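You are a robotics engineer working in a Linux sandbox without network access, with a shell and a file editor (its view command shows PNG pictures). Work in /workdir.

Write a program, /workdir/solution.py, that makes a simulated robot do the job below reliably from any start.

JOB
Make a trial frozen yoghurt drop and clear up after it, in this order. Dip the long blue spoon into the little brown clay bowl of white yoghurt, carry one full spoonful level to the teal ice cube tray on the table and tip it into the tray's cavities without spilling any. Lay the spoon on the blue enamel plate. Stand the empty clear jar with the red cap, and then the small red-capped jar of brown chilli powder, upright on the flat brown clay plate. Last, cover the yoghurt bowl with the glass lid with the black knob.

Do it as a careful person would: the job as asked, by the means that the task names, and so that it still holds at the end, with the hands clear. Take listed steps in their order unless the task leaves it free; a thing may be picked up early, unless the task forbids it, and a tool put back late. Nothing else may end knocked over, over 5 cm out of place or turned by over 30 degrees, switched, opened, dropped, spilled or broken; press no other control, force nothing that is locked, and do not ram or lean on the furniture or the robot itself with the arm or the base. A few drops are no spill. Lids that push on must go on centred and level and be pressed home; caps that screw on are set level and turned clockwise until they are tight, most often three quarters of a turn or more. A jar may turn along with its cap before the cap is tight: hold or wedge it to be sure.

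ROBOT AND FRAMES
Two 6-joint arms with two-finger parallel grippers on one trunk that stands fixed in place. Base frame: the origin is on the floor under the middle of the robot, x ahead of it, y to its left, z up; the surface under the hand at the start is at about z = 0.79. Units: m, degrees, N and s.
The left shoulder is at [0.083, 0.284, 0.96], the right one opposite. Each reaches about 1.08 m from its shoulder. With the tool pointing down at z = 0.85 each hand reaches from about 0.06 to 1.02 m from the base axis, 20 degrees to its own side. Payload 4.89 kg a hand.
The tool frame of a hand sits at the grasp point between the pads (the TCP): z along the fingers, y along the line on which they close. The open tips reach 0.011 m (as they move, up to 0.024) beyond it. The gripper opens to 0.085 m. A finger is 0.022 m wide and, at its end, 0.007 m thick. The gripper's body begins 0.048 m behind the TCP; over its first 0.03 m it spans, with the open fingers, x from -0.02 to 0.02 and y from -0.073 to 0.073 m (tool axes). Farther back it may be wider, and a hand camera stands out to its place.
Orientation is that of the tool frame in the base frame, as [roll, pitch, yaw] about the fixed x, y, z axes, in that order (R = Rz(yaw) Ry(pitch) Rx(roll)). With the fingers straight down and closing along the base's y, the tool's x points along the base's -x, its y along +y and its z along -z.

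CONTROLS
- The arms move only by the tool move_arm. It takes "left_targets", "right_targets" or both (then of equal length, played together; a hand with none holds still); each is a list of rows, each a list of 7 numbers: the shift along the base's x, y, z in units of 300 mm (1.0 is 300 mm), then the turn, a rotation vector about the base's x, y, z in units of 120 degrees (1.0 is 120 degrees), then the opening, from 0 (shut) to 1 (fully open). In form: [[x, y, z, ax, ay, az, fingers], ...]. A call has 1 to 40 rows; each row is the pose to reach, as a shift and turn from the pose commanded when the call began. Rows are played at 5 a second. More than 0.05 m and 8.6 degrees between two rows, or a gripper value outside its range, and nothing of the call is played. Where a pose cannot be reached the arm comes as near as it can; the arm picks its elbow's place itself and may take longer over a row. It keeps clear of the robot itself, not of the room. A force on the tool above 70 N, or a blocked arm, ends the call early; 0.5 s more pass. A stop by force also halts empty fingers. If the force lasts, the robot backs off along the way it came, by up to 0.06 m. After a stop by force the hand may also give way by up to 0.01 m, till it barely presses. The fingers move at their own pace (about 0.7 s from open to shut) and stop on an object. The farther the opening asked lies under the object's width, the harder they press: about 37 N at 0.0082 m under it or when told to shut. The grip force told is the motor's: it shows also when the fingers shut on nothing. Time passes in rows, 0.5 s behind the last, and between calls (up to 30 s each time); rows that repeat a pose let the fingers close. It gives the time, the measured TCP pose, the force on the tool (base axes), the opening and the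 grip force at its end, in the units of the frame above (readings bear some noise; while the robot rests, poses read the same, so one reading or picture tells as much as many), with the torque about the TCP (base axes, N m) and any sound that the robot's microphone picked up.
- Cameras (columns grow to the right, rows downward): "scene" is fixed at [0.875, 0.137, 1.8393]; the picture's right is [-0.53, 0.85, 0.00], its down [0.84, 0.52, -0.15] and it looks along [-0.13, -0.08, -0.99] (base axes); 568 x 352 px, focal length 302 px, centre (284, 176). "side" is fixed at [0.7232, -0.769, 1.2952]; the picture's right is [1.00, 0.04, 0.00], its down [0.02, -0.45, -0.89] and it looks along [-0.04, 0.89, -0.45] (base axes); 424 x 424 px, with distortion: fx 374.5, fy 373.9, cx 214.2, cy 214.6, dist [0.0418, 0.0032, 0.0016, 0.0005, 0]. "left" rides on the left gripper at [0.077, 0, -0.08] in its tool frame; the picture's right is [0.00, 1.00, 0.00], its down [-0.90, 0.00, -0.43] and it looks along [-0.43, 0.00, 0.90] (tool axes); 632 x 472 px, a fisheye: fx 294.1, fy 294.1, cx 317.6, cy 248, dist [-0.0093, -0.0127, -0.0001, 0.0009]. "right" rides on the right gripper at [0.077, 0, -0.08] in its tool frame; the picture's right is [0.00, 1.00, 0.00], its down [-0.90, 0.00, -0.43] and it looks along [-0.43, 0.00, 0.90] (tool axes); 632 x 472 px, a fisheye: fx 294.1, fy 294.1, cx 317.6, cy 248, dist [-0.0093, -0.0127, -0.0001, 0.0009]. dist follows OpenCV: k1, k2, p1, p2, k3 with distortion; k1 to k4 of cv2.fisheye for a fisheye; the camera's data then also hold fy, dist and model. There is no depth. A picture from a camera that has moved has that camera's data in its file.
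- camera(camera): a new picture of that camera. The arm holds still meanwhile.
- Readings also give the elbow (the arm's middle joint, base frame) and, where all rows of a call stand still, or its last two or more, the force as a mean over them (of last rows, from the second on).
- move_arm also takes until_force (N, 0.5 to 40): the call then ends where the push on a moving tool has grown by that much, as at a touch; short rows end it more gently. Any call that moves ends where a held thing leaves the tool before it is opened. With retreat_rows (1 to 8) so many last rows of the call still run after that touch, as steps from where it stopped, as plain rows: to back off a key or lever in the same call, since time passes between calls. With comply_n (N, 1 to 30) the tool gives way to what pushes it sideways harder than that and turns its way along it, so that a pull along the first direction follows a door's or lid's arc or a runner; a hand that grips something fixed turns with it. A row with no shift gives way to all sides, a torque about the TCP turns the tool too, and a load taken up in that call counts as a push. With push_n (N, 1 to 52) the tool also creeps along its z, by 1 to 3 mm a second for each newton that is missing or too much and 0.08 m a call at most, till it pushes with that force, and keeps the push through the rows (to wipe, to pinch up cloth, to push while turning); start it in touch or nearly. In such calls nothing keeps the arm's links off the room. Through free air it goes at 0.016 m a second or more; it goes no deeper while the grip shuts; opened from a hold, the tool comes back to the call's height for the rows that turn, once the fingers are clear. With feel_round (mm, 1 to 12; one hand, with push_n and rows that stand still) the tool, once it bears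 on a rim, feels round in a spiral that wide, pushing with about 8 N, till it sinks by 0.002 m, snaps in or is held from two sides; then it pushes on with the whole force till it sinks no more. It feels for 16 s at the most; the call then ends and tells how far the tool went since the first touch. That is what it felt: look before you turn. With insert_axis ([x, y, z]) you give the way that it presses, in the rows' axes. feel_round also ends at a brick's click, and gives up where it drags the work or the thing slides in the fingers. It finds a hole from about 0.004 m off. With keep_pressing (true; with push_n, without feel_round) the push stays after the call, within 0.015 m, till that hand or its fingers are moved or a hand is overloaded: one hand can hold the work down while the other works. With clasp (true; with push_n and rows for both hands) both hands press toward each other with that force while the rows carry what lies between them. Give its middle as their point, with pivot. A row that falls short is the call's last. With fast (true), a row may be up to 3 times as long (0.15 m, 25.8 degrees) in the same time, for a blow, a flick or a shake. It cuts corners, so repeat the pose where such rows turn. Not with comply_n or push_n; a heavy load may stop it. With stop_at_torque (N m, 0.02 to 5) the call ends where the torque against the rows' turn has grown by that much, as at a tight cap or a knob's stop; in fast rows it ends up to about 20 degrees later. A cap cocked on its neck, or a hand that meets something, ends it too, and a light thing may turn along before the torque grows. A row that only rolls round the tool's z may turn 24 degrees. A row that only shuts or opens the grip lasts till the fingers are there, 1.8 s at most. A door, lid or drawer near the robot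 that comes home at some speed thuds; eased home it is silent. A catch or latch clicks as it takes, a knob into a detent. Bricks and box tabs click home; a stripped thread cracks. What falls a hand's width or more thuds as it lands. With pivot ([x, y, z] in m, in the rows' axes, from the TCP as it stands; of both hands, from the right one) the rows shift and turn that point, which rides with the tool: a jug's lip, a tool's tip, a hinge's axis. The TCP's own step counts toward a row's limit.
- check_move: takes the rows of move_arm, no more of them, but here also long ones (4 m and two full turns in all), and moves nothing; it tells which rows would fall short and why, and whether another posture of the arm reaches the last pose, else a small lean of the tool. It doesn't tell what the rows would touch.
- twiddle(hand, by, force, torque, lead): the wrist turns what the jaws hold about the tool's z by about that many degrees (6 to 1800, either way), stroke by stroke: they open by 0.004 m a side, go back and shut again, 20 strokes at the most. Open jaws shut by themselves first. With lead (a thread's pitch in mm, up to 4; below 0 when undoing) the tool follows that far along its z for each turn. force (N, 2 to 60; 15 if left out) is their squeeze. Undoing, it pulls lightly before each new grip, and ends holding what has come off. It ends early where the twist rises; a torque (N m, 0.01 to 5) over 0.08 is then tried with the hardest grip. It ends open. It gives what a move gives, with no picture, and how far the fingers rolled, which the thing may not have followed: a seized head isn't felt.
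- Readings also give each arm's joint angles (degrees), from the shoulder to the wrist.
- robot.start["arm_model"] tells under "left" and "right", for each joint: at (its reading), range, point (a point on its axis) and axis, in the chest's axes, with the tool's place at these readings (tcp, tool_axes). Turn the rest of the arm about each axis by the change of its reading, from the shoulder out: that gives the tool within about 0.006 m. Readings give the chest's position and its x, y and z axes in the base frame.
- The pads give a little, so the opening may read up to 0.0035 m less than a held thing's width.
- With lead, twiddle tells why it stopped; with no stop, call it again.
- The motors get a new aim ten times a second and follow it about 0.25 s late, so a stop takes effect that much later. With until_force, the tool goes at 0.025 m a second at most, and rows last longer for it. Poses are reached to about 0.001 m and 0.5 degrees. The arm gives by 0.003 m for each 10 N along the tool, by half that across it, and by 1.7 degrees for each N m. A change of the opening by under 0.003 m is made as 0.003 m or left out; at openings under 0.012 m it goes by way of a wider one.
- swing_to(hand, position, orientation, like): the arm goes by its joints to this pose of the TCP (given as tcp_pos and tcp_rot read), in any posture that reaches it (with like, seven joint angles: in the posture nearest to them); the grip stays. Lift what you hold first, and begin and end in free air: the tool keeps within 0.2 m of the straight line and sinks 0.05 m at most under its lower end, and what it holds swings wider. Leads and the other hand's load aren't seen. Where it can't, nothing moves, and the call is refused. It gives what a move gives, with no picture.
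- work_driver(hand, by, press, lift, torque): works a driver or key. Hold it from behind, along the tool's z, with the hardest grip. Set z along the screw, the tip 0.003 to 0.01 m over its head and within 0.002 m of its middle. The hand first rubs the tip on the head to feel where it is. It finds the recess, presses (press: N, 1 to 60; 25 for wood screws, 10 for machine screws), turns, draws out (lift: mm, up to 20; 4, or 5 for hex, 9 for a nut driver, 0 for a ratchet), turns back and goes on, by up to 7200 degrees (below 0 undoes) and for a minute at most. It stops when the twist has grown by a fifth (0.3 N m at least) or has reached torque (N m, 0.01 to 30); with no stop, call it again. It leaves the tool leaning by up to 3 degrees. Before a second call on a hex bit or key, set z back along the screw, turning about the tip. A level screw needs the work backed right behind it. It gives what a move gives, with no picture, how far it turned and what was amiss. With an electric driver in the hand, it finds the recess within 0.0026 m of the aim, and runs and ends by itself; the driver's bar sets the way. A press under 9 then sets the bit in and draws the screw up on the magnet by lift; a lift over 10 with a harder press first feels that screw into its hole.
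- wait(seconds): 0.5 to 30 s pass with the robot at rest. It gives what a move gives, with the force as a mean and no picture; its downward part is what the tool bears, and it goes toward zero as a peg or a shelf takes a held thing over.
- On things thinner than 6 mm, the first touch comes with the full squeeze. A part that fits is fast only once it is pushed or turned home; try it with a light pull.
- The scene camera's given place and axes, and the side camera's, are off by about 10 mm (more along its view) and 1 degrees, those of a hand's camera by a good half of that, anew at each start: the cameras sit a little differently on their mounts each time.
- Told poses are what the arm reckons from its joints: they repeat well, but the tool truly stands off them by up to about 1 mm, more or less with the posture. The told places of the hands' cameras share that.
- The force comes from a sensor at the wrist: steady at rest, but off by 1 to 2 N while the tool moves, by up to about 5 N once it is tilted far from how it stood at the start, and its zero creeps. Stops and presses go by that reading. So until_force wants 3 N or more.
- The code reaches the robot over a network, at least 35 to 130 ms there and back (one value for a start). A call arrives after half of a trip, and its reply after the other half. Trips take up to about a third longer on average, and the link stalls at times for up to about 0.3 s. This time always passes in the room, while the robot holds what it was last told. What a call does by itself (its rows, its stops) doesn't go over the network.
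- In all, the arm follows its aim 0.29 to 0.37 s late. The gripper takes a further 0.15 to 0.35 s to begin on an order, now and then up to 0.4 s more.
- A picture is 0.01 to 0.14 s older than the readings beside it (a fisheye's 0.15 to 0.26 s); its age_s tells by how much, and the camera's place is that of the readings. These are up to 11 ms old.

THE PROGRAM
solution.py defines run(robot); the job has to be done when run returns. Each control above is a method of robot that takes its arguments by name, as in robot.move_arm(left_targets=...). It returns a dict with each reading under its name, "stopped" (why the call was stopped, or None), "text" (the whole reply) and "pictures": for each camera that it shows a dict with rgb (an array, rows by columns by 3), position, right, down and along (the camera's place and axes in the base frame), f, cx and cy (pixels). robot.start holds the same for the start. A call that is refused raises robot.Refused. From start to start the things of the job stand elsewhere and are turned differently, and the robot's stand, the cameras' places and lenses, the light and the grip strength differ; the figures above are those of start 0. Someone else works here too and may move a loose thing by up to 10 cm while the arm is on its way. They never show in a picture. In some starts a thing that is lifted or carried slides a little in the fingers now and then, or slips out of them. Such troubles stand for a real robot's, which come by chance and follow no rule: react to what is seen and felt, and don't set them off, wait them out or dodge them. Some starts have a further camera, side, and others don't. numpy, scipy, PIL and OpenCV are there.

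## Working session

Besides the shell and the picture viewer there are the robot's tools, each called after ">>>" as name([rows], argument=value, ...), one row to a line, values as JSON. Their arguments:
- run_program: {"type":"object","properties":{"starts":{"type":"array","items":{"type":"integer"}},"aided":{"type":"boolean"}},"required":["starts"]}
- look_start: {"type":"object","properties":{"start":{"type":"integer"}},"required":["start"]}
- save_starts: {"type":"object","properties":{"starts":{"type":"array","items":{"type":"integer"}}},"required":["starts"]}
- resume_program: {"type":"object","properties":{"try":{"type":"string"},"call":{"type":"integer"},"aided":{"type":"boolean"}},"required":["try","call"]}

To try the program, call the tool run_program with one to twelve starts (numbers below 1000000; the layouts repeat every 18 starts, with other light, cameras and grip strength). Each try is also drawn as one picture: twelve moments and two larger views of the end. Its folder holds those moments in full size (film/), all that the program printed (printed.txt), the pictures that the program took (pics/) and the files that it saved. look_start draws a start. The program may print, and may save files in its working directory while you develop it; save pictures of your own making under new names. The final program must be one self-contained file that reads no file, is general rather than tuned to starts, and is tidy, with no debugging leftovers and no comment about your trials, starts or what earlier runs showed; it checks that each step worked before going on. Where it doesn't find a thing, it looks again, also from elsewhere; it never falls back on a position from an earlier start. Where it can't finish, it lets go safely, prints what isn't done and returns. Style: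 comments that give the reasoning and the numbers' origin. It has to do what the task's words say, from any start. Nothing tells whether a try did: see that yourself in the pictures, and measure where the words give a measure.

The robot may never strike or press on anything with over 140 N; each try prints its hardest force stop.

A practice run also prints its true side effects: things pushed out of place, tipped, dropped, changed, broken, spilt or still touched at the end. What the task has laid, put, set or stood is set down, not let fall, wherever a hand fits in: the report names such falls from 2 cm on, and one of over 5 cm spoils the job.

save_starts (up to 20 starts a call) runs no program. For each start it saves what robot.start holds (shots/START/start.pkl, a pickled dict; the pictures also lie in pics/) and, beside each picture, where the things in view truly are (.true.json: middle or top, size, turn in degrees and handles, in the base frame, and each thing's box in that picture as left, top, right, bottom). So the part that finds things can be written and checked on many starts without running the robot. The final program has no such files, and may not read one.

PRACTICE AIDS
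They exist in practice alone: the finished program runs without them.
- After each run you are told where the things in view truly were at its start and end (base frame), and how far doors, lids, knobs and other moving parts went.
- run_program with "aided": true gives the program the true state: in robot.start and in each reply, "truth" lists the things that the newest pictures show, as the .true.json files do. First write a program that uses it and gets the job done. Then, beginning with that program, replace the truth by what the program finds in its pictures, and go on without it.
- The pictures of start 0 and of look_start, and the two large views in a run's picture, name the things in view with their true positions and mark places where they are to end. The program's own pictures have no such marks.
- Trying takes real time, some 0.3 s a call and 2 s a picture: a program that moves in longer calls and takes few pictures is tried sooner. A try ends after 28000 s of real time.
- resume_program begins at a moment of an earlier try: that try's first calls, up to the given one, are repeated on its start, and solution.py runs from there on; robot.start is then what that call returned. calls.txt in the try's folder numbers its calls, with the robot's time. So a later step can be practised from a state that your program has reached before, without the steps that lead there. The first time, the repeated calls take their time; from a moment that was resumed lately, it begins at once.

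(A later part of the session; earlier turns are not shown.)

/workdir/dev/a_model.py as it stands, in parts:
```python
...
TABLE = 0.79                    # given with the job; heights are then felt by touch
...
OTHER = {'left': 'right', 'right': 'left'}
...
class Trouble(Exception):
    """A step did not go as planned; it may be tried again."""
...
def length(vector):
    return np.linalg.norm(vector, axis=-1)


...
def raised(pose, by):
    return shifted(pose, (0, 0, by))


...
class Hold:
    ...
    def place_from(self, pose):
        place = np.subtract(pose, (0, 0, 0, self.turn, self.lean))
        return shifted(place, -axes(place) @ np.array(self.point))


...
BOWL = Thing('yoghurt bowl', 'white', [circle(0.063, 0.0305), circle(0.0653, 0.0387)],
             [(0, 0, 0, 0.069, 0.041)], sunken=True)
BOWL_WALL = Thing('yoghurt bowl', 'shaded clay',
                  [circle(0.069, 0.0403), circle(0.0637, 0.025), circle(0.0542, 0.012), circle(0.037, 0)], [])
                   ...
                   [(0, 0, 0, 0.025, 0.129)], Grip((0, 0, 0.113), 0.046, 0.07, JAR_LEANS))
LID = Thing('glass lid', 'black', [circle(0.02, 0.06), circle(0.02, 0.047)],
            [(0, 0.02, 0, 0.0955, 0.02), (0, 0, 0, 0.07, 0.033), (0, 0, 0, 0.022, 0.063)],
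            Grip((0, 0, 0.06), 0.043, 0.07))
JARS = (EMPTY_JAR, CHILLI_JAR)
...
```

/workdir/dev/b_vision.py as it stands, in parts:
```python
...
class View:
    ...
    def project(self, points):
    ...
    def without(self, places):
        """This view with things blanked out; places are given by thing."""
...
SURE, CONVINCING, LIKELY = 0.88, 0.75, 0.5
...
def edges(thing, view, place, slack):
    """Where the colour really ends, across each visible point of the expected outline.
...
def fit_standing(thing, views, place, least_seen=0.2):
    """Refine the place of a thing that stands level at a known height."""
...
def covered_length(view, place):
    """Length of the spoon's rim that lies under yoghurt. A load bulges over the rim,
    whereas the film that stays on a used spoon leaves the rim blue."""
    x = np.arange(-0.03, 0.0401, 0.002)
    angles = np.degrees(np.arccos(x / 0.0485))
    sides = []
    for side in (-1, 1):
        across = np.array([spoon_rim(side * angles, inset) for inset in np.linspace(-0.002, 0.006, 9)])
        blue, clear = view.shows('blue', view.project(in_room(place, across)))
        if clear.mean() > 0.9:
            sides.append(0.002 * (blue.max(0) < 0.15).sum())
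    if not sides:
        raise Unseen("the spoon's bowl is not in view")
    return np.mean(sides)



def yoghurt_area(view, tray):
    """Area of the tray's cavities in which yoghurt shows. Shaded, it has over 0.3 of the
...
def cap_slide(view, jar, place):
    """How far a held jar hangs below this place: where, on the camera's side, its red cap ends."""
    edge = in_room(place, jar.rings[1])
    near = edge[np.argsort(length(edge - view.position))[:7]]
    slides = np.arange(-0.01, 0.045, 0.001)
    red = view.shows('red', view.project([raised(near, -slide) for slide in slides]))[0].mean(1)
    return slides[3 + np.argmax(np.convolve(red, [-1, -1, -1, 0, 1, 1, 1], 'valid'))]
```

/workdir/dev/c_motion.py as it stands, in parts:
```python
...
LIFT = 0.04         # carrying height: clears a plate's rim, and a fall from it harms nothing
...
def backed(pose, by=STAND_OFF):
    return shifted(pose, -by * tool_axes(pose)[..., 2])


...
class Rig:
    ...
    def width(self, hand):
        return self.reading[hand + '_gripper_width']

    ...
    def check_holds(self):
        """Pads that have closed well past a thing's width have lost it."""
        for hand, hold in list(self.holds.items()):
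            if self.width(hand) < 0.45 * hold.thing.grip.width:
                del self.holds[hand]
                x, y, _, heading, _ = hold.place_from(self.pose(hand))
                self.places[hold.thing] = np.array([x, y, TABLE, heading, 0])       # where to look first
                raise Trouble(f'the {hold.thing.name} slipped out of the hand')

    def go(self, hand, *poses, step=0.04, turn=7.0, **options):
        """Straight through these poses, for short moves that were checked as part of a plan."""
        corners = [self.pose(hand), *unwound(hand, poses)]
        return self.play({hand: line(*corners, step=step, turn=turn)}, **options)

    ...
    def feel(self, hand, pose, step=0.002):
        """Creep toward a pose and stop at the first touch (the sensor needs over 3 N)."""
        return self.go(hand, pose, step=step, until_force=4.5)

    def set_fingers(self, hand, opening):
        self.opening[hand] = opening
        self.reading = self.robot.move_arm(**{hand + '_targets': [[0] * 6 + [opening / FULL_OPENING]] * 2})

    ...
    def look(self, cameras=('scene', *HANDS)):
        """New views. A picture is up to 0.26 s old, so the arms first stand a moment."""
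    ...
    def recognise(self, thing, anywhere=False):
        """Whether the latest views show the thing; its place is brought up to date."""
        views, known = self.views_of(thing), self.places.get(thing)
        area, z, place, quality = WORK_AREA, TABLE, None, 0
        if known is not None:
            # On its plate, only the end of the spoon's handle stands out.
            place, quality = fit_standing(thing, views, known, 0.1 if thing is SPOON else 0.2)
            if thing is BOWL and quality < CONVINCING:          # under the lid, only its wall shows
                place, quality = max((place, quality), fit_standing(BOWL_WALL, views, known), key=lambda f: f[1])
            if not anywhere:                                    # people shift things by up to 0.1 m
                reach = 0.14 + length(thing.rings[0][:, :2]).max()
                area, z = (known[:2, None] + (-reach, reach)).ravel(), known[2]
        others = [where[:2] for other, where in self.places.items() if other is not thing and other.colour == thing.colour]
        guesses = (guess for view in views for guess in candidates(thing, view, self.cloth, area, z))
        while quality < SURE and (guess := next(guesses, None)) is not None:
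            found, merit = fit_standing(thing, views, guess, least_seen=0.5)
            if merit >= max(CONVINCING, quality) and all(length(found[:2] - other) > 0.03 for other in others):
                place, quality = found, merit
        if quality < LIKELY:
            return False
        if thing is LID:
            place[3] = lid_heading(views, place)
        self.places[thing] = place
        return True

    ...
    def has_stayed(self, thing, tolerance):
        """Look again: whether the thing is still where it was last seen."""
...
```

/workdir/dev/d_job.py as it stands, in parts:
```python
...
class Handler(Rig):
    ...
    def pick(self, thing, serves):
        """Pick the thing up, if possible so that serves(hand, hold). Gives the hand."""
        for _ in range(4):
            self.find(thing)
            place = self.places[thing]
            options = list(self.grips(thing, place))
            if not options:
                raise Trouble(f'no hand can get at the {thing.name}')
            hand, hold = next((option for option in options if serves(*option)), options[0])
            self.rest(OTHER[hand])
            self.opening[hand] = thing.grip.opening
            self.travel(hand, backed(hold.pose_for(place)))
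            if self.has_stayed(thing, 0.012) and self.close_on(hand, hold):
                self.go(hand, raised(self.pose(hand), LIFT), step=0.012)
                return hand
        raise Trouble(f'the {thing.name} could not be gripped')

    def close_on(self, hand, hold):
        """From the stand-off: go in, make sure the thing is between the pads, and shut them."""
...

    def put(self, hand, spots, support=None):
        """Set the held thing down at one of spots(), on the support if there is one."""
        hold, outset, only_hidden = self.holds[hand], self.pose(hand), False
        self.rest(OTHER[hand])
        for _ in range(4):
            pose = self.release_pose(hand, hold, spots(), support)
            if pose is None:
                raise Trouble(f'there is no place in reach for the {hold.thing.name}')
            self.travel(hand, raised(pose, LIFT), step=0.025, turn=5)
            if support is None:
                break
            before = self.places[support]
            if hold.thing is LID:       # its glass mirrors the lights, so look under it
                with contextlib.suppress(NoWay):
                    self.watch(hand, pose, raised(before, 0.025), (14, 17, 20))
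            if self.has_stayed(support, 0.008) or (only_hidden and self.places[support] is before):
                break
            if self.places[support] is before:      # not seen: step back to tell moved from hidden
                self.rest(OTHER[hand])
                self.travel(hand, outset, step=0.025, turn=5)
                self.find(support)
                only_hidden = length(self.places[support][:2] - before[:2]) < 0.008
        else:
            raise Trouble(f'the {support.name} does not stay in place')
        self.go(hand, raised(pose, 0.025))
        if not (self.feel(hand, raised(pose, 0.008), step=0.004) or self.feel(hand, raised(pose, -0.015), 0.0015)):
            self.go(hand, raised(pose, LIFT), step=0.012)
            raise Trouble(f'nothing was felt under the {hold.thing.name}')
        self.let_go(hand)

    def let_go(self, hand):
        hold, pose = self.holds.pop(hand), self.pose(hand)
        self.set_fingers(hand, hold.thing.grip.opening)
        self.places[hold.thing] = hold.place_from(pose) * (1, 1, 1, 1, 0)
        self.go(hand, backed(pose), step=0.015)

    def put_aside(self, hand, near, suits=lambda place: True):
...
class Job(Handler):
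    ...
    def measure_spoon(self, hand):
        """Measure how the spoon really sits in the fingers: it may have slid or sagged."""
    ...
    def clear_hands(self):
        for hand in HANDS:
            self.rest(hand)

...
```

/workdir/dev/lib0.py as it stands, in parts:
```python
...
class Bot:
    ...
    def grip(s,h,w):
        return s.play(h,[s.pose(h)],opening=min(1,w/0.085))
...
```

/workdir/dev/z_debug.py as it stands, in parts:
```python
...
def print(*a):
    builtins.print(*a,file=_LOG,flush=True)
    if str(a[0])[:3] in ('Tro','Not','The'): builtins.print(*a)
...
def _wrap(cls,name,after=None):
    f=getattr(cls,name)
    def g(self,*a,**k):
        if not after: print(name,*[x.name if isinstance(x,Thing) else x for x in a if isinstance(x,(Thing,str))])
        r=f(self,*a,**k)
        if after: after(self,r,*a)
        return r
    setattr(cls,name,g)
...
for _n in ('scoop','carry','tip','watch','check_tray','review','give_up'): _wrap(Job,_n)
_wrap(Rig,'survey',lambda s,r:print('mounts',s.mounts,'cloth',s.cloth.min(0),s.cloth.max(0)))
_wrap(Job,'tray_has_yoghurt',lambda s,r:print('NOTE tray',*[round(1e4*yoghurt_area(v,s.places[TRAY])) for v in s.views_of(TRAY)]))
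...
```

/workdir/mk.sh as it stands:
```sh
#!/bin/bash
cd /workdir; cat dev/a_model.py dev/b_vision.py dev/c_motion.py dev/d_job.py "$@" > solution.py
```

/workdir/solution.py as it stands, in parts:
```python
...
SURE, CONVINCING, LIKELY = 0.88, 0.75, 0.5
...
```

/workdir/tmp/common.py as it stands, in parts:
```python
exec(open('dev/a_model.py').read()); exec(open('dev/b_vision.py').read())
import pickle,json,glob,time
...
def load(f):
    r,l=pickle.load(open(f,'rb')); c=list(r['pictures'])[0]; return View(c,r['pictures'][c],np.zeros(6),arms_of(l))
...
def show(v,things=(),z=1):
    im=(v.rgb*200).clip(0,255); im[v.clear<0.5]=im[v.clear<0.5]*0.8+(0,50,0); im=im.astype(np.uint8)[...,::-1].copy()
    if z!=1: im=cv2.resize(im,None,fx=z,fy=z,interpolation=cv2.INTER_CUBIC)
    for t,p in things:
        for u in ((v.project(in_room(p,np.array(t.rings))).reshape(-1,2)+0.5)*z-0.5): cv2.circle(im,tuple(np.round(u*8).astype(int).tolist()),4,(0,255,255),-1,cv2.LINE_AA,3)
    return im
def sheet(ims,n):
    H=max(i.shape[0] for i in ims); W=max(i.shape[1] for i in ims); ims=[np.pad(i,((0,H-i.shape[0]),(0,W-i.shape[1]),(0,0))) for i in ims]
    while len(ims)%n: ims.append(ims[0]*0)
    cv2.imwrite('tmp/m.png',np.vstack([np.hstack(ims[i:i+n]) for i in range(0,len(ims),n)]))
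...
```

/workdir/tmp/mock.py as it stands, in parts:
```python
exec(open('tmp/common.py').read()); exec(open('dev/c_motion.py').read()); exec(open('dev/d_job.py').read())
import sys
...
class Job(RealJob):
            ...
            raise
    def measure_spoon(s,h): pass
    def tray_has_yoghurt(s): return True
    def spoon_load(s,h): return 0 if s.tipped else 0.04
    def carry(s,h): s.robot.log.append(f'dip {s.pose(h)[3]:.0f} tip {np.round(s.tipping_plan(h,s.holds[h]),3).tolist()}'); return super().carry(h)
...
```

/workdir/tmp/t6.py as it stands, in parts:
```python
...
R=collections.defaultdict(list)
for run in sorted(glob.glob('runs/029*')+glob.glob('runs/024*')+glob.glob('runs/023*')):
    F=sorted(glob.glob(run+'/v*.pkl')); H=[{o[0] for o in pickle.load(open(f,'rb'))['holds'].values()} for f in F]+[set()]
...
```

```bash
cd /workdir; python3 - <<'EOF'
import re
def sub(f,a,b):
    s=open(f).read(); assert s.count(a)==1,(f,a,s.count(a)); open(f,'w').write(s.replace(a,b))
d='dev/d_job.py'; c='dev/c_motion.py'; b='dev/b_vision.py'
sub(d,'''            if self.has_stayed(thing, 0.012) and self.close_on(hand, hold):
                self.go(hand, raised(self.pose(hand), LIFT), step=0.012)
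                return hand
''','''            if self.has_stayed(thing, 0.012) and self.close_on(hand, hold) and self.lift(hand, place[2]):
                return hand
''')
sub(d,'''    def put(self, hand, spots, support=None):
''','''    def jar_slide(self, hand):
        hold, (view,) = self.holds[hand], self.look([hand])
        return cap_slide(view, hold.thing, hold.place_from(self.pose(hand)))

    def lift(self, hand, height):
        """Lift what was just gripped from this height. A jar that slides down
        toward the fingertips might not last the way, so it is set down again."""
        pose = self.pose(hand)
        self.go(hand, raised(pose, LIFT), step=0.012)
        if self.holds[hand].thing in JARS and self.jar_slide(hand) > 0.01:
            self.lower(hand, pose)
            self.let_go(hand, height)
        return hand in self.holds

    def put(self, hand, spots, support=None):
''')
sub(d,'''        self.go(hand, raised(pose, 0.025))
        if not (self.feel(hand, raised(pose, 0.008), step=0.004) or self.feel(hand, raised(pose, -0.015), 0.0015)):
            self.go(hand, raised(pose, LIFT), step=0.012)
            raise Trouble(f'nothing was felt under the {hold.thing.name}')
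        self.let_go(hand)

    def let_go(self, hand):
        hold, pose = self.holds.pop(hand), self.pose(hand)
        self.set_fingers(hand, hold.thing.grip.opening)
        self.places[hold.thing] = hold.place_from(pose) * (1, 1, 1, 1, 0)
        self.go(hand, backed(pose), step=0.015)
''','''        self.lower(hand, pose)
        self.let_go(hand, hold.place_from(pose)[2])

    def lower(self, hand, pose):
        """Feel down to about this pose; all the way, as the thing may have slid and touch early."""
        if not (self.feel(hand, raised(pose, 0.008), 0.004) or self.feel(hand, raised(pose, -0.015), 0.0015)):
            self.go(hand, raised(pose, LIFT), step=0.012)
            raise Trouble(f'nothing was felt under the {self.holds[hand].thing.name}')

    def let_go(self, hand, height):
        """Release a thing that has come to stand at this height, and draw back."""
        self.set_fingers(hand, self.part_from(hand, height).grip.opening)
        self.go(hand, backed(self.pose(hand)), step=0.015)
''')
sub(d,'''                self.let_go(hand)
        self.clear_hands()''','''                self.let_go(hand, TABLE)
        self.clear_hands()''')
sub(c,'''        """Pads that have closed well past a thing's width have lost it."""
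        for hand, hold in list(self.holds.items()):
            if self.width(hand) < 0.45 * hold.thing.grip.width:
                del self.holds[hand]
                x, y, _, heading, _ = hold.place_from(self.pose(hand))
                self.places[hold.thing] = np.array([x, y, TABLE, heading, 0])       # where to look first
                raise Trouble(f'the {hold.thing.name} slipped out of the hand')
''','''        """A thing is lost if the robot felt it go, or if the pads have closed well past its width."""
        for hand, hold in list(self.holds.items()):
            if 'left the tool' in (self.reading['stopped'] or '') or self.width(hand) < 0.45 * hold.thing.grip.width:
                raise Trouble(f'the {self.part_from(hand, TABLE).name} slipped out of the hand')

    def part_from(self, hand, height):
        """Note that the held thing is now to be looked for under the hand, at this height; gives it."""
        hold = self.holds.pop(hand)
        x, y, _, heading, _ = hold.place_from(self.pose(hand))
        self.places[hold.thing] = np.array([x, y, height, heading, 0])
        return hold.thing
''')
sub(c,'''            if thing is BOWL and quality < CONVINCING:          # under the lid, only its wall shows
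                place, quality = max((place, quality), fit_standing(BOWL_WALL, views, known), key=lambda f: f[1])
''','''            if thing is BOWL and quality < CONVINCING:
                # Under the lid only its wall shows, which places it no better than to 0.01 m.
                wall, merit = fit_standing(BOWL_WALL, views, known)
                if merit > quality:
                    place, quality = (wall if length(wall - known) > 0.012 else known.copy()), merit
''')
sub(b,'''    return np.mean(sides)



def''','''    return np.mean(sides)


def''')
sub('tmp/mock.py','''    def measure_spoon(s,h): pass
''','''    def measure_spoon(s,h): pass
    def jar_slide(s,h): return 0
''')
sub('dev/z_debug.py','''_wrap(Rig,'survey',''','''_wrap(Handler,'jar_slide',lambda s,r,h:print('NOTE slide %.3f'%r))
_wrap(Rig,'survey',''')
EOF
grep -h "yoghurt bowl" runs/029_start2[2456]/log.txt | tail -40 | cut -c1-170; cat runs/029_start22/calls.txt | head -8
```

```text
   see yoghurt bowl True [0.6673 0.1654 0.79   0.     0.    ] [1.0] err [-2.7  0.4] yaw 31.0 tilt 0 z [0.79, 0.831]
   see yoghurt bowl True [0.6659 0.1656 0.79   0.     0.    ] [0.98] err [-4.1  0.6] yaw 31.0 tilt 0 z [0.79, 0.831]
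   see yoghurt bowl True [0.6676 0.1649 0.79   0.     0.    ] [1.0] err [-2.4 -0.1] yaw 31.0 tilt 0 z [0.79, 0.831]
   see yoghurt bowl True [0.6678 0.1647 0.79   0.     0.    ] [1.0] err [-2.2 -0.3] yaw 31.0 tilt 0 z [0.79, 0.831]
   see yoghurt bowl True [0.6677 0.1645 0.79   0.     0.    ] [0.93] err [-2.3 -0.5] yaw 31.0 tilt 0 z [0.79, 0.831]
put right yoghurt bowl
   see yoghurt bowl True [0.6705 0.1562 0.79   0.     0.    ] [0.75, 0.23, 0.15, 0.21, 0.76, 0.16, 0.0, 0.0, 0.0, 0.17] err [ 0.5 -8.8] yaw 31.0 tilt 0 z [0.79, 0.831]
   see yoghurt bowl True [0.6689 0.1574 0.79   0.     0.    ] [0.78, 0.16, 0.23, 0.23, 0.76, 0.17, 0.23, 0.0, 0.18, 0.0] err [-1.1 -7.6] yaw 31.0 tilt 0 z [0.79, 0.831]
   see yoghurt bowl True [0.6565 0.1306 0.79   0.     0.    ] [1.0] err [-0.5  1.6] yaw 81.0 tilt 0 z [0.79, 0.831]
   see yoghurt bowl True [0.6566 0.1316 0.79   0.     0.    ] [1.0] err [-0.4  2.6] yaw 81.0 tilt 0 z [0.79, 0.831]
   see yoghurt bowl True [0.6568 0.1303 0.79   0.     0.    ] [1.0] err [-0.2  1.3] yaw 81.0 tilt 0 z [0.79, 0.831]
   see yoghurt bowl True [0.6568 0.1303 0.79   0.     0.    ] [1.0] err [-0.2  1.3] yaw 81.0 tilt 0 z [0.79, 0.831]
   see yoghurt bowl True [0.6569 0.1298 0.79   0.     0.    ] [0.96] err [-0.1  0.8] yaw 81.0 tilt 0 z [0.79, 0.831]
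put left yoghurt bowl
   see yoghurt bowl True [0.6564 0.135  0.79   0.     0.    ] [0.58, 0.53, 0.0, 0.21, 0.0, 0.0, 0.21, 0.0, 0.17, 0.37, 0.0] err [-0.6  6. ] yaw 81.0 tilt 0 z [0.79, 0.831
   see yoghurt bowl True [0.69   0.0762 0.79   0.     0.    ] [1.0] err [-1.   1.2] yaw 50.0 tilt 0 z [0.79, 0.831]
   see yoghurt bowl True [0.69   0.0761 0.79   0.     0.    ] [1.0] err [-1.   1.1] yaw 50.0 tilt 0 z [0.79, 0.831]
   see yoghurt bowl True [0.6901 0.0758 0.79   0.     0.    ] [1.0] err [-0.9  0.8] yaw 50.0 tilt 0 z [0.79, 0.831]
   see yoghurt bowl True [0.6903 0.0757 0.79   0.     0.    ] [1.0] err [-0.7  0.7] yaw 50.0 tilt 0 z [0.79, 0.831]
   see yoghurt bowl True [0.6902 0.0755 0.79   0.     0.    ] [0.98] err [-0.8  0.5] yaw 50.0 tilt 0 z [0.79, 0.831]
put right yoghurt bowl
   see yoghurt bowl True [0.691  0.0666 0.79   0.     0.    ] [0.82, 0.21, 0.28, 0.22, 0.82, 0.22, 0.0, 0.24, 0.24, 0.21] err [-0.  -8.4] yaw 50.0 tilt 0 z [0.79, 0.831]
   see yoghurt bowl True [0.6908 0.0672 0.79   0.     0.    ] [0.81, 0.2, 0.31, 0.25, 0.16, 0.81, 0.27, 0.24, 0.24, 0.22] err [-0.2 -7.8] yaw 50.0 tilt 0 z [0.79, 0.831]
   see yoghurt bowl True [0.647  0.1218 0.79   0.     0.    ] [1.0] err [-2.   0.8] yaw 31.0 tilt 0 z [0.79, 0.831]
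   see yoghurt bowl True [0.647  0.1224 0.79   0.     0.    ] [0.98] err [-2.   1.4] yaw 31.0 tilt 0 z [0.79, 0.831]
   see yoghurt bowl True [0.648  0.1215 0.79   0.     0.    ] [1.0] err [-1.   0.5] yaw 31.0 tilt 0 z [0.79, 0.831]
   see yoghurt bowl True [0.6482 0.1213 0.79   0.     0.    ] [1.0] err [-0.8  0.3] yaw 31.0 tilt 0 z [0.79, 0.831]
   see yoghurt bowl True [0.6475 0.1201 0.79   0.     0.    ] [0.97] err [-1.5 -0.9] yaw 31.0 tilt 0 z [0.79, 0.831]
put right yoghurt bowl
   see yoghurt bowl True [0.6495 0.1137 0.79   0.     0.    ] [0.83, 0.24, 0.0, 0.0, 0.83, 0.32, 0.18, 0.12, 0.2, 0.0] err [ 0.5 -7.3] yaw 31.0 tilt 0 z [0.79, 0.831]
1 3.9 s move_arm
2 5.0 s wait
3 5.1 s camera
4 5.2 s camera
5 8.2 s move_arm
6 9.3 s wait
7 9.4 s camera
8 9.5 s camera
```

```bash
cd /workdir; for f in a_model b_vision c_motion d_job z_debug; do diff dev_bak2/$f.py dev/$f.py; done | head -150; ls runs | tail -2; cat tmp/common.py; cat tmp/v.py
```

```text
343d342
< 
350a350,358
> 
> 
> def cap_slide(view, jar, place):
>     """How far a held jar hangs below this place: where, on the camera's side, its red cap ends."""
>     edge = in_room(place, jar.rings[1])
>     near = edge[np.argsort(length(edge - view.position))[:7]]
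>     slides = np.arange(-0.01, 0.045, 0.001)
>     red = view.shows('red', view.project([raised(near, -slide) for slide in slides]))[0].mean(1)
>     return slides[3 + np.argmax(np.convolve(red, [-1, -1, -1, 0, 1, 1, 1], 'valid'))]
143c143
<         """Pads that have closed well past a thing's width have lost it."""
---
>         """A thing is lost if the robot felt it go, or if the pads have closed well past its width."""
145,149c145,153
<             if self.width(hand) < 0.45 * hold.thing.grip.width:
<                 del self.holds[hand]
<                 x, y, _, heading, _ = hold.place_from(self.pose(hand))
<                 self.places[hold.thing] = np.array([x, y, TABLE, heading, 0])       # where to look first
<                 raise Trouble(f'the {hold.thing.name} slipped out of the hand')
---
>             if 'left the tool' in (self.reading['stopped'] or '') or self.width(hand) < 0.45 * hold.thing.grip.width:
>                 raise Trouble(f'the {self.part_from(hand, TABLE).name} slipped out of the hand')
> 
>     def part_from(self, hand, height):
>         """Note that the held thing is now to be looked for under the hand, at this height; gives it."""
>         hold = self.holds.pop(hand)
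>         x, y, _, heading, _ = hold.place_from(self.pose(hand))
>         self.places[hold.thing] = np.array([x, y, height, heading, 0])
>         return hold.thing
219,220c223,227
<             if thing is BOWL and quality < CONVINCING:          # under the lid, only its wall shows
<                 place, quality = max((place, quality), fit_standing(BOWL_WALL, views, known), key=lambda f: f[1])
---
>             if thing is BOWL and quality < CONVINCING:
>                 # Under the lid only its wall shows, which places it no better than to 0.01 m.
>                 wall, merit = fit_standing(BOWL_WALL, views, known)
>                 if merit > quality:
>                     place, quality = (wall if length(wall - known) > 0.012 else known.copy()), merit
51,52c51
<             if self.has_stayed(thing, 0.012) and self.close_on(hand, hold):
<                 self.go(hand, raised(self.pose(hand), LIFT), step=0.012)
---
>             if self.has_stayed(thing, 0.012) and self.close_on(hand, hold) and self.lift(hand, place[2]):
79a79,92
>     def jar_slide(self, hand):
>         hold, (view,) = self.holds[hand], self.look([hand])
>         return cap_slide(view, hold.thing, hold.place_from(self.pose(hand)))
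> 
>     def lift(self, hand, height):
>         """Lift what was just gripped from this height. A jar that slides down
>         toward the fingertips might not last the way, so it is set down again."""
>         pose = self.pose(hand)
>         self.go(hand, raised(pose, LIFT), step=0.012)
>         if self.holds[hand].thing in JARS and self.jar_slide(hand) > 0.01:
>             self.lower(hand, pose)
>             self.let_go(hand, height)
>         return hand in self.holds
> 
104,105c117,122
<         self.go(hand, raised(pose, 0.025))
<         if not (self.feel(hand, raised(pose, 0.008), step=0.004) or self.feel(hand, raised(pose, -0.015), 0.0015)):
---
>         self.lower(hand, pose)
>         self.let_go(hand, hold.place_from(pose)[2])
> 
>     def lower(self, hand, pose):
>         """Feel down to about this pose; all the way, as the thing may have slid and touch early."""
>         if not (self.feel(hand, raised(pose, 0.008), 0.004) or self.feel(hand, raised(pose, -0.015), 0.0015)):
107,108c124
<             raise Trouble(f'nothing was felt under the {hold.thing.name}')
<         self.let_go(hand)
---
>             raise Trouble(f'nothing was felt under the {self.holds[hand].thing.name}')
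110,114c126,129
<     def let_go(self, hand):
<         hold, pose = self.holds.pop(hand), self.pose(hand)
<         self.set_fingers(hand, hold.thing.grip.opening)
<         self.places[hold.thing] = hold.place_from(pose) * (1, 1, 1, 1, 0)
<         self.go(hand, backed(pose), step=0.015)
---
>     def let_go(self, hand, height):
>         """Release a thing that has come to stand at this height, and draw back."""
>         self.set_fingers(hand, self.part_from(hand, height).grip.opening)
>         self.go(hand, backed(self.pose(hand)), step=0.015)
426c441
<                 self.let_go(hand)
---
>                 self.let_go(hand, TABLE)
49a50
> _wrap(Handler,'jar_slide',lambda s,r,h:print('NOTE slide %.3f'%r))
029_start32
029_start33
exec(open('dev/a_model.py').read()); exec(open('dev/b_vision.py').read())
import pickle,json,glob,time
np.set_printoptions(suppress=True,linewidth=200,precision=4)
NAMES={SPOON:'enamel spoon',BOWL:'nut bowl',TRAY:'ice cube tray',BLUE_PLATE:'enamel plate',CLAY_PLATE:'clay plate',EMPTY_JAR:'small jar',CHILLI_JAR:'chilli powder jar',LID:'slow cooker lid'}
def pose_of(l,h):
    R=Rotation.from_euler('xyz',l[h+'_tcp_rot'],degrees=True).as_matrix()
    return np.array([*l[h+'_tcp_pos'],bearing(R[:,1])-90,np.degrees(np.arctan2(-R[2,0],-R[2,2]))])
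def arms_of(l): return {h:(pose_of(l,h),l[h+'_gripper_width']) for h in HANDS}
def load(f):
    r,l=pickle.load(open(f,'rb')); c=list(r['pictures'])[0]; return View(c,r['pictures'][c],np.zeros(6),arms_of(l))
def start(i):
    st=pickle.load(open(f'shots/{i}/start.pkl','rb')); T={}
    for c in ('scene','left','right','side'): T.update({t['name']:t for t in json.load(open(f'shots/{i}/pics/000_{c}.true.json'))['things']})
    return [View(c,st['pictures'][c],np.zeros(6),arms_of(st)) for c in('scene','left','right')],T
def show(v,things=(),z=1):
    im=(v.rgb*200).clip(0,255); im[v.clear<0.5]=im[v.clear<0.5]*0.8+(0,50,0); im=im.astype(np.uint8)[...,::-1].copy()
    if z!=1: im=cv2.resize(im,None,fx=z,fy=z,interpolation=cv2.INTER_CUBIC)
    for t,p in things:
        for u in ((v.project(in_room(p,np.array(t.rings))).reshape(-1,2)+0.5)*z-0.5): cv2.circle(im,tuple(np.round(u*8).astype(int).tolist()),4,(0,255,255),-1,cv2.LINE_AA,3)
    return im
def sheet(ims,n):
    H=max(i.shape[0] for i in ims); W=max(i.shape[1] for i in ims); ims=[np.pad(i,((0,H-i.shape[0]),(0,W-i.shape[1]),(0,0))) for i in ims]
    while len(ims)%n: ims.append(ims[0]*0)
    cv2.imwrite('tmp/m.png',np.vstack([np.hstack(ims[i:i+n]) for i in range(0,len(ims),n)]))
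BYNAME={t.name:t for t in THINGS}
def look(run,n):
    d=pickle.load(open((glob.glob(f'runs/{run}/v{n:03d}.pkl') or glob.glob(f'runs/{run}*/v{n:03d}.pkl'))[0],'rb'))
    M=d['mounts'] if d['mounts']['left'].any() else look(run,6)['mounts']; d['views']={c:View(c,p,M[c],d['arms']) for c,p in d['pics'].items()}
    d['P']={BYNAME[k]:p for k,p in d['places'].items() if k in BYNAME}
    d['H']={h:Hold(BYNAME[o[0]],*o[1:]) for h,o in d['holds'].items()}
    d['all']=list(d['P'].items())+[(o.thing,o.place_from(d['arms'][h][0])) for h,o in d['H'].items()]
    return d
Thing.__repr__=lambda s:s.name
exec(open('tmp/common.py').read())
import sys
ims=[]
for a in sys.argv[2:]:
    n,c=a.split(':'); d=look(sys.argv[1],int(n))
    for k in c.lower():
        v=d['views'][{'l':'left','r':'right','s':'scene'}[k]]; ims.append(show(v,d['all']) if c.islower() else np.ascontiguousarray(d['pics'][v.camera]['rgb'][...,::-1]).astype(np.uint8))
sheet(ims,2 if len(ims)<5 else 3)
```

```bash
cd /workdir; cat > tmp/bw.py <<'EOF'
exec(open('tmp/common.py').read())
ims=[]
for run in sorted(glob.glob('runs/029*')+glob.glob('runs/024*')):
    for f in sorted(glob.glob(run+'/v*.pkl')):
        d=pickle.load(open(f,'rb'))
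        if not any(o[0]=='glass lid' for o in d['holds'].values()): continue
        n=int(f[-7:-4]); d=look(run[5:],n); t=np.array(d['truth']['nut bowl']['centre'][:2])
        bl={th:p for th,p in d['all'] if th in JARS or th is LID}
        V=[v.without(bl) for v in d['views'].values()]; k=d['P'][BOWL]
        out=[]
        for th in (BOWL,BOWL_WALL):
            p,q=fit_standing(th,V,k); out.append(f"{(1000*(p[:2]-t)).round(1)} q{q:.2f} n{[int(edges(th,v,p,0.003)[4].sum()) for v in V]}")
        print(run[5:],n,'known',(1000*(k[:2]-t)).round(1),*out,sep=' | ')
        if run[5:] in('029_start22','029_start25') and n==37:
            h=OTHER[list(d['holds'])[0]]; v=[x for x in V if x.camera==h][0]
            im=show(v,[(BOWL,np.r_[t,TABLE,0,0])],2); c=(2*v.project(np.r_[t,0.82])).astype(int); ims.append(im[max(c[1]-200,0):c[1]+160,c[0]-320:c[0]+320])
sheet(ims,2)
EOF
python3 tmp/bw.py; for r in runs/029*; do python3 - $r <<'EOF'
import sys,ast,numpy as np
T={}
for l in open(sys.argv[1]+'/log.txt'):
    if l.startswith("{'name"): t=ast.literal_eval(l); T[t['name']]=t
a,b=T.get('slow cooker lid'),T.get('nut bowl')
print(sys.argv[1], a and b and (1000*(np.array(a['centre'])-b['centre'])).round(), a and a['tilt'])
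EOF
done
```

```text
024_start10 | 43 | known | [1.9 1.8] | [0.1 6.3] q0.57 n[0, 0, 42] | [1.4 2.4] q0.69 n[0, 0, 62]
024_start11 | 44 | known | [0.5 1.3] | [ 2. -7.] q0.76 n[0, 59, 0] | [0.3 1.4] q0.94 n[0, 70, 0]
024_start11 | 45 | known | [ 1.8 -7.1] | [ 1.2 -6.7] q0.78 n[0, 59, 0] | [0.1 0.8] q0.96 n[0, 71, 0]
024_start12 | 40 | known | [-1.1 -1.9] | [ 0.8 -8. ] q0.79 n[0, 60, 0] | [-1.2 -1.5] q0.93 n[0, 67, 0]
024_start13 | 37 | known | [0.6 1.5] | [ 2.5 -7. ] q0.75 n[0, 57, 0] | [0.8 1.7] q0.92 n[0, 70, 0]
024_start13 | 38 | known | [ 2.5 -7. ] | [ 2.6 -7.2] q0.69 n[0, 52, 0] | [1.  1.8] q0.93 n[0, 69, 0]
024_start13 | 39 | known | [1.  1.8] | [ 2.  -7.5] q0.74 n[0, 57, 0] | [0.6 1.1] q0.92 n[0, 69, 0]
024_start15 | 37 | known | [1.3 0.3] | [-1.5  6.7] q0.40 n[0, 0, 30] | [0.8 1.4] q0.72 n[0, 0, 63]
024_start16 | 37 | known | [ 0.6 -2.9] | [-0.2  1.1] q0.46 n[0, 0, 37] | [ 1.2 -4.4] q0.49 n[0, 0, 49]
024_start16 | 38 | known | [ 0.6 -2.9] | [ 0.4 -2.9] q1.00 n[72, 29, 0] | [-0.4 -2.2] q0.74 n[61, 30, 0]
024_start16 | 39 | known | [ 0.4 -2.9] | [-0.6  1.1] q0.49 n[0, 0, 40] | [ 1.3 -3.8] q0.50 n[0, 0, 53]
024_start17 | 44 | known | [ 2.9 -1.4] | [-0.  -0.2] q0.36 n[0, 0, 28] | [ 3.  -2.4] q0.72 n[0, 0, 61]
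024_start8 | 39 | known | [-0.6  0.4] | [ 0.1 -6.1] q0.71 n[0, 53, 0] | [-1.4  1.5] q0.96 n[0, 69, 0]
024_start9 | 38 | known | [ 2.4 -1.2] | [ 4.8 -7.2] q0.60 n[0, 41, 0] | [2.7 0.7] q0.93 n[0, 67, 0]
029_start18 | 41 | known | [0.1 1. ] | [ 2. -8.] q0.72 n[0, 55, 0] | [-0.2  0.9] q0.93 n[0, 71, 0]
029_start19 | 40 | known | [ 3.1 -2.4] | [-3.6  5.4] q0.21 n[0, 0, 19] | [ 2.9 -1.4] q0.71 n[0, 0, 61]
029_start20 | 37 | known | [-0.7 -1.8] | [-5.4  3. ] q0.40 n[0, 0, 44] | [ 0.2 -0.9] q0.51 n[0, 0, 53]
029_start21 | 44 | known | [-1.7  0.9] | [-2.4  5.3] q0.40 n[0, 0, 31] | [-1.   2.9] q0.53 n[0, 0, 54]
029_start22 | 37 | known | [-2.3 -0.5] | [ 0.6 -8.8] q0.75 n[0, 56, 0] | [-2.   0.4] q0.93 n[0, 67, 0]
029_start22 | 38 | known | [ 0.5 -8.8] | [-1.1 -7.6] q0.78 n[0, 60, 0] | [-2.2 -0.1] q0.99 n[0, 71, 0]
029_start23 | 40 | known | [-0.6 -2.3] | [ 1.2 -8.8] q0.72 n[0, 54, 0] | [-0.3 -0.7] q0.96 n[0, 69, 0]
029_start24 | 37 | known | [-0.1  0.8] | [-0.6  6. ] q0.58 n[0, 0, 44] | [0.4 1.2] q0.53 n[0, 0, 57]
029_start25 | 37 | known | [-0.8  0.5] | [-0.1 -8.4] q0.82 n[0, 64, 0] | [-1.3  0.9] q0.94 n[0, 71, 0]
029_start25 | 38 | known | [-0.  -8.4] | [-0.2 -7.9] q0.81 n[0, 61, 0] | [-1.6  0.7] q0.96 n[0, 71, 0]
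029_start26 | 37 | known | [-1.5 -0.9] | [ 0.5 -7.3] q0.83 n[0, 61, 0] | [-1.7  1. ] q0.93 n[0, 69, 0]
029_start27 | 38 | known | [ 1.2 -1.8] | [ 5.8 -6.8] q0.57 n[0, 42, 0] | [1.7 0.3] q0.92 n[0, 66, 0]
029_start32 | 40 | known | [-0.8 -1.2] | [-2.3  3.7] q0.51 n[0, 0, 39] | [-1.2  0.3] q0.50 n[0, 0, 58]
029_start33 | 38 | known | [ 3.  -1.2] | [-1.   7.3] q0.33 n[0, 0, 26] | [ 1.9 -0.4] q0.79 n[0, 0, 64]
runs/029_start18 [ 1.  1. 52.] 0
runs/029_start19 [ 2. -2. 52.] 0
runs/029_start20 [ 0. -2. 52.] 0
runs/029_start21 [-1.  0. 52.] 0
runs/029_start22 [ 2. -8. 52.] 0
runs/029_start23 [-2. -3. 52.] 0
runs/029_start24 [ 1.  1. 52.] 0
runs/029_start25 [ 1. -7. 52.] 0
runs/029_start26 [-1.  0. 52.] 0
runs/029_start27 [ 3. -1. 52.] 0
runs/029_start32 [-1. -2. 52.] 0
runs/029_start33 [ 4. -2. 52.] 0
```

View /workdir/tmp/m.png

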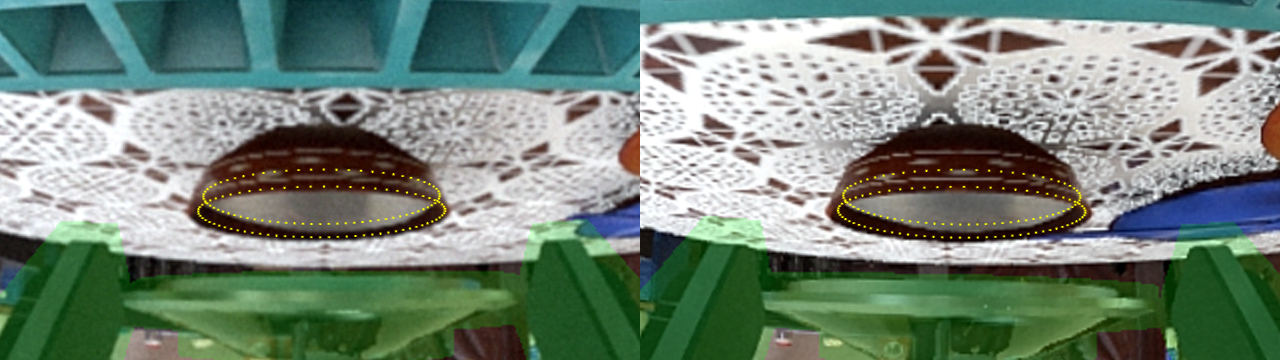

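```bash
cd /workdir; python3 - <<'EOF'
def sub(f,a,b):
    s=open(f).read(); assert s.count(a)==1,(f,a,s.count(a)); open(f,'w').write(s.replace(a,b))
c='dev/c_motion.py'
sub(c,'''            if thing is BOWL and quality < CONVINCING:
                # Under the lid only its wall shows, which places it no better than to 0.01 m.
                wall, merit = fit_standing(BOWL_WALL, views, known)
                if merit > quality:
                    place, quality = (wall if length(wall - known) > 0.012 else known.copy()), merit
''','''            if thing is BOWL and quality < SURE:
                # In the flat view under the lid, the yoghurt's edge misleads by up to 9 mm; the wall doesn't.
                wall, merit = fit_standing(BOWL_WALL, views, known)
                if merit >= LIKELY:
                    place, quality = wall, max(merit, quality)
''')
sub(c,'''        others = [where[:2] for other, where in self.places.items() if other is not thing and other.colour == thing.colour]
''','''        others = [where[:2] for other, where in self.places.items()
                  if other is not thing and other.colour == thing.colour]
''')
EOF
./mk.sh; awk 'length>120{print FILENAME": "FNR": "length}' solution.py; python3 -m pyflakes solution.py 2>&1 | head; grep -n -i -E "trial|start [0-9]|run [0-9]|debug|truth|open\(|pickle" solution.py; nproc
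(python3 tmp/mock.py "[0]" "range(9)" > tmp/a.txt 2>&1 &  python3 tmp/mock.py "[0]" "range(9,18)" > tmp/b.txt 2>&1; wait); cat tmp/a.txt tmp/b.txt | paste - - | cut -c1-150
```

```text
python3.13: No module named pyflakes
1:"""Make a trial frozen yoghurt drop and clear up after it.
2
0 0  The job is done.	    sim 217 cpu 1 9
0 1  The job is done.	    sim 226 cpu 2 9
0 2  The job is done.	    sim 216 cpu 1 9
0 3  The job is done.	    sim 207 cpu 1 9
0 4  Traceback (most recent call last):	  File "/workdir/tmp/mock.py", line 53, in <module>
    r=Fake(i,seed); t=time.process_time(); print(seed,i,r.note,end=' '); run(r); print('    sim %.0f cpu %.0f'%(r.t,time.process_time()-t),*(r.log if 
  File "<string>", line 466, in run	  File "<string>", line 447, in attempt
  File "<string>", line 460, in <lambda>	  File "<string>", line 405, in clear_away
  File "<string>", line 118, in put	  File "<string>", line 129, in let_go
  File "<string>", line 158, in go	  File "<string>", line 128, in play
  File "/workdir/tmp/mock.py", line 24, in move_arm	    p=pose_of(s.l,h); assert solve_arm(h,p)[0]>-3,('reach',p)
                             ^^^^^^^^^^^^^^^^^^^^	AssertionError: ('reach', array([  0.8861,   0.0702,   0.9268, -25.    ,   0.    ]))
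0 9  The job is done.	    sim 225 cpu 1 9
0 10  The job is done.	    sim 229 cpu 2 9
0 11  The job is done.	    sim 217 cpu 1 9
0 12  The job is done.	    sim 211 cpu 1 9
0 13  The job is done.	    sim 215 cpu 1 9
0 14  The job is done.	    sim 207 cpu 1 9
0 15  The job is done.	    sim 213 cpu 1 9
0 16  The job is done.	    sim 206 cpu 1 9
0 17  The job is done.	    sim 207 cpu 1 9
```

```bash
cd /workdir; python3 - <<'EOF'
def sub(f,a,b):
    s=open(f).read(); assert s.count(a)==1,(f,a,s.count(a)); open(f,'w').write(s.replace(a,b))
d='dev/d_job.py'
sub(d,'self.lift(hand, place[2])','self.lift(hand)')
sub(d,'''    def lift(self, hand, height):
        """Lift what was just gripped from this height. A jar that slides down
        toward the fingertips might not last the way, so it is set down again."""''','''    def lift(self, hand):
        """Lift what was just gripped; gives whether it is held well. A jar that slides
        down toward the fingertips might not last the way, so it is set down again."""''')
sub(d,'''            self.let_go(hand, height)
''','''            self.let_go(hand, pose)
''')
sub(d,'self.let_go(hand, hold.place_from(pose)[2])','self.let_go(hand, pose)')
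sub(d,'''    def let_go(self, hand, height):
        """Release a thing that has come to stand at this height, and draw back."""
        self.set_fingers(hand, self.part_from(hand, height).grip.opening)
        self.go(hand, backed(self.pose(hand)), step=0.015)
''','''    def let_go(self, hand, pose):
        """Release a thing that was lowered toward this pose, and draw back."""
        thing = self.part_from(hand, self.holds[hand].place_from(pose)[2])
        self.set_fingers(hand, thing.grip.opening)
        self.go(hand, backed(pose), step=0.015)
''')
sub(d,'self.let_go(hand, TABLE)','self.let_go(hand, self.pose(hand))')
EOF
./mk.sh
# with the mock's early touches left in, as a test of that case
(python3 tmp/mock.py "[0]" "range(9)" > tmp/a.txt 2>&1 &  python3 tmp/mock.py "[0]" "range(9,18)" > tmp/b.txt 2>&1; wait); cat tmp/a.txt tmp/b.txt | grep -c "job is done"; grep -h -E "Trouble|Error|Not done" tmp/a.txt tmp/b.txt
sed -i "s/and n>8/and n>10/" tmp/mock.py
(python3 tmp/mock.py "[1,2,100]" "range(18)" > tmp/a.txt 2>&1 &  python3 tmp/mock.py "[3,101,102]" "range(18)" > tmp/b.txt 2>&1; wait); cat tmp/a.txt tmp/b.txt | grep -c "job is done"; grep -h -E "Trouble|Error|Not done" tmp/a.txt tmp/b.txt | cut -c1-200
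```

```text
18
108
```

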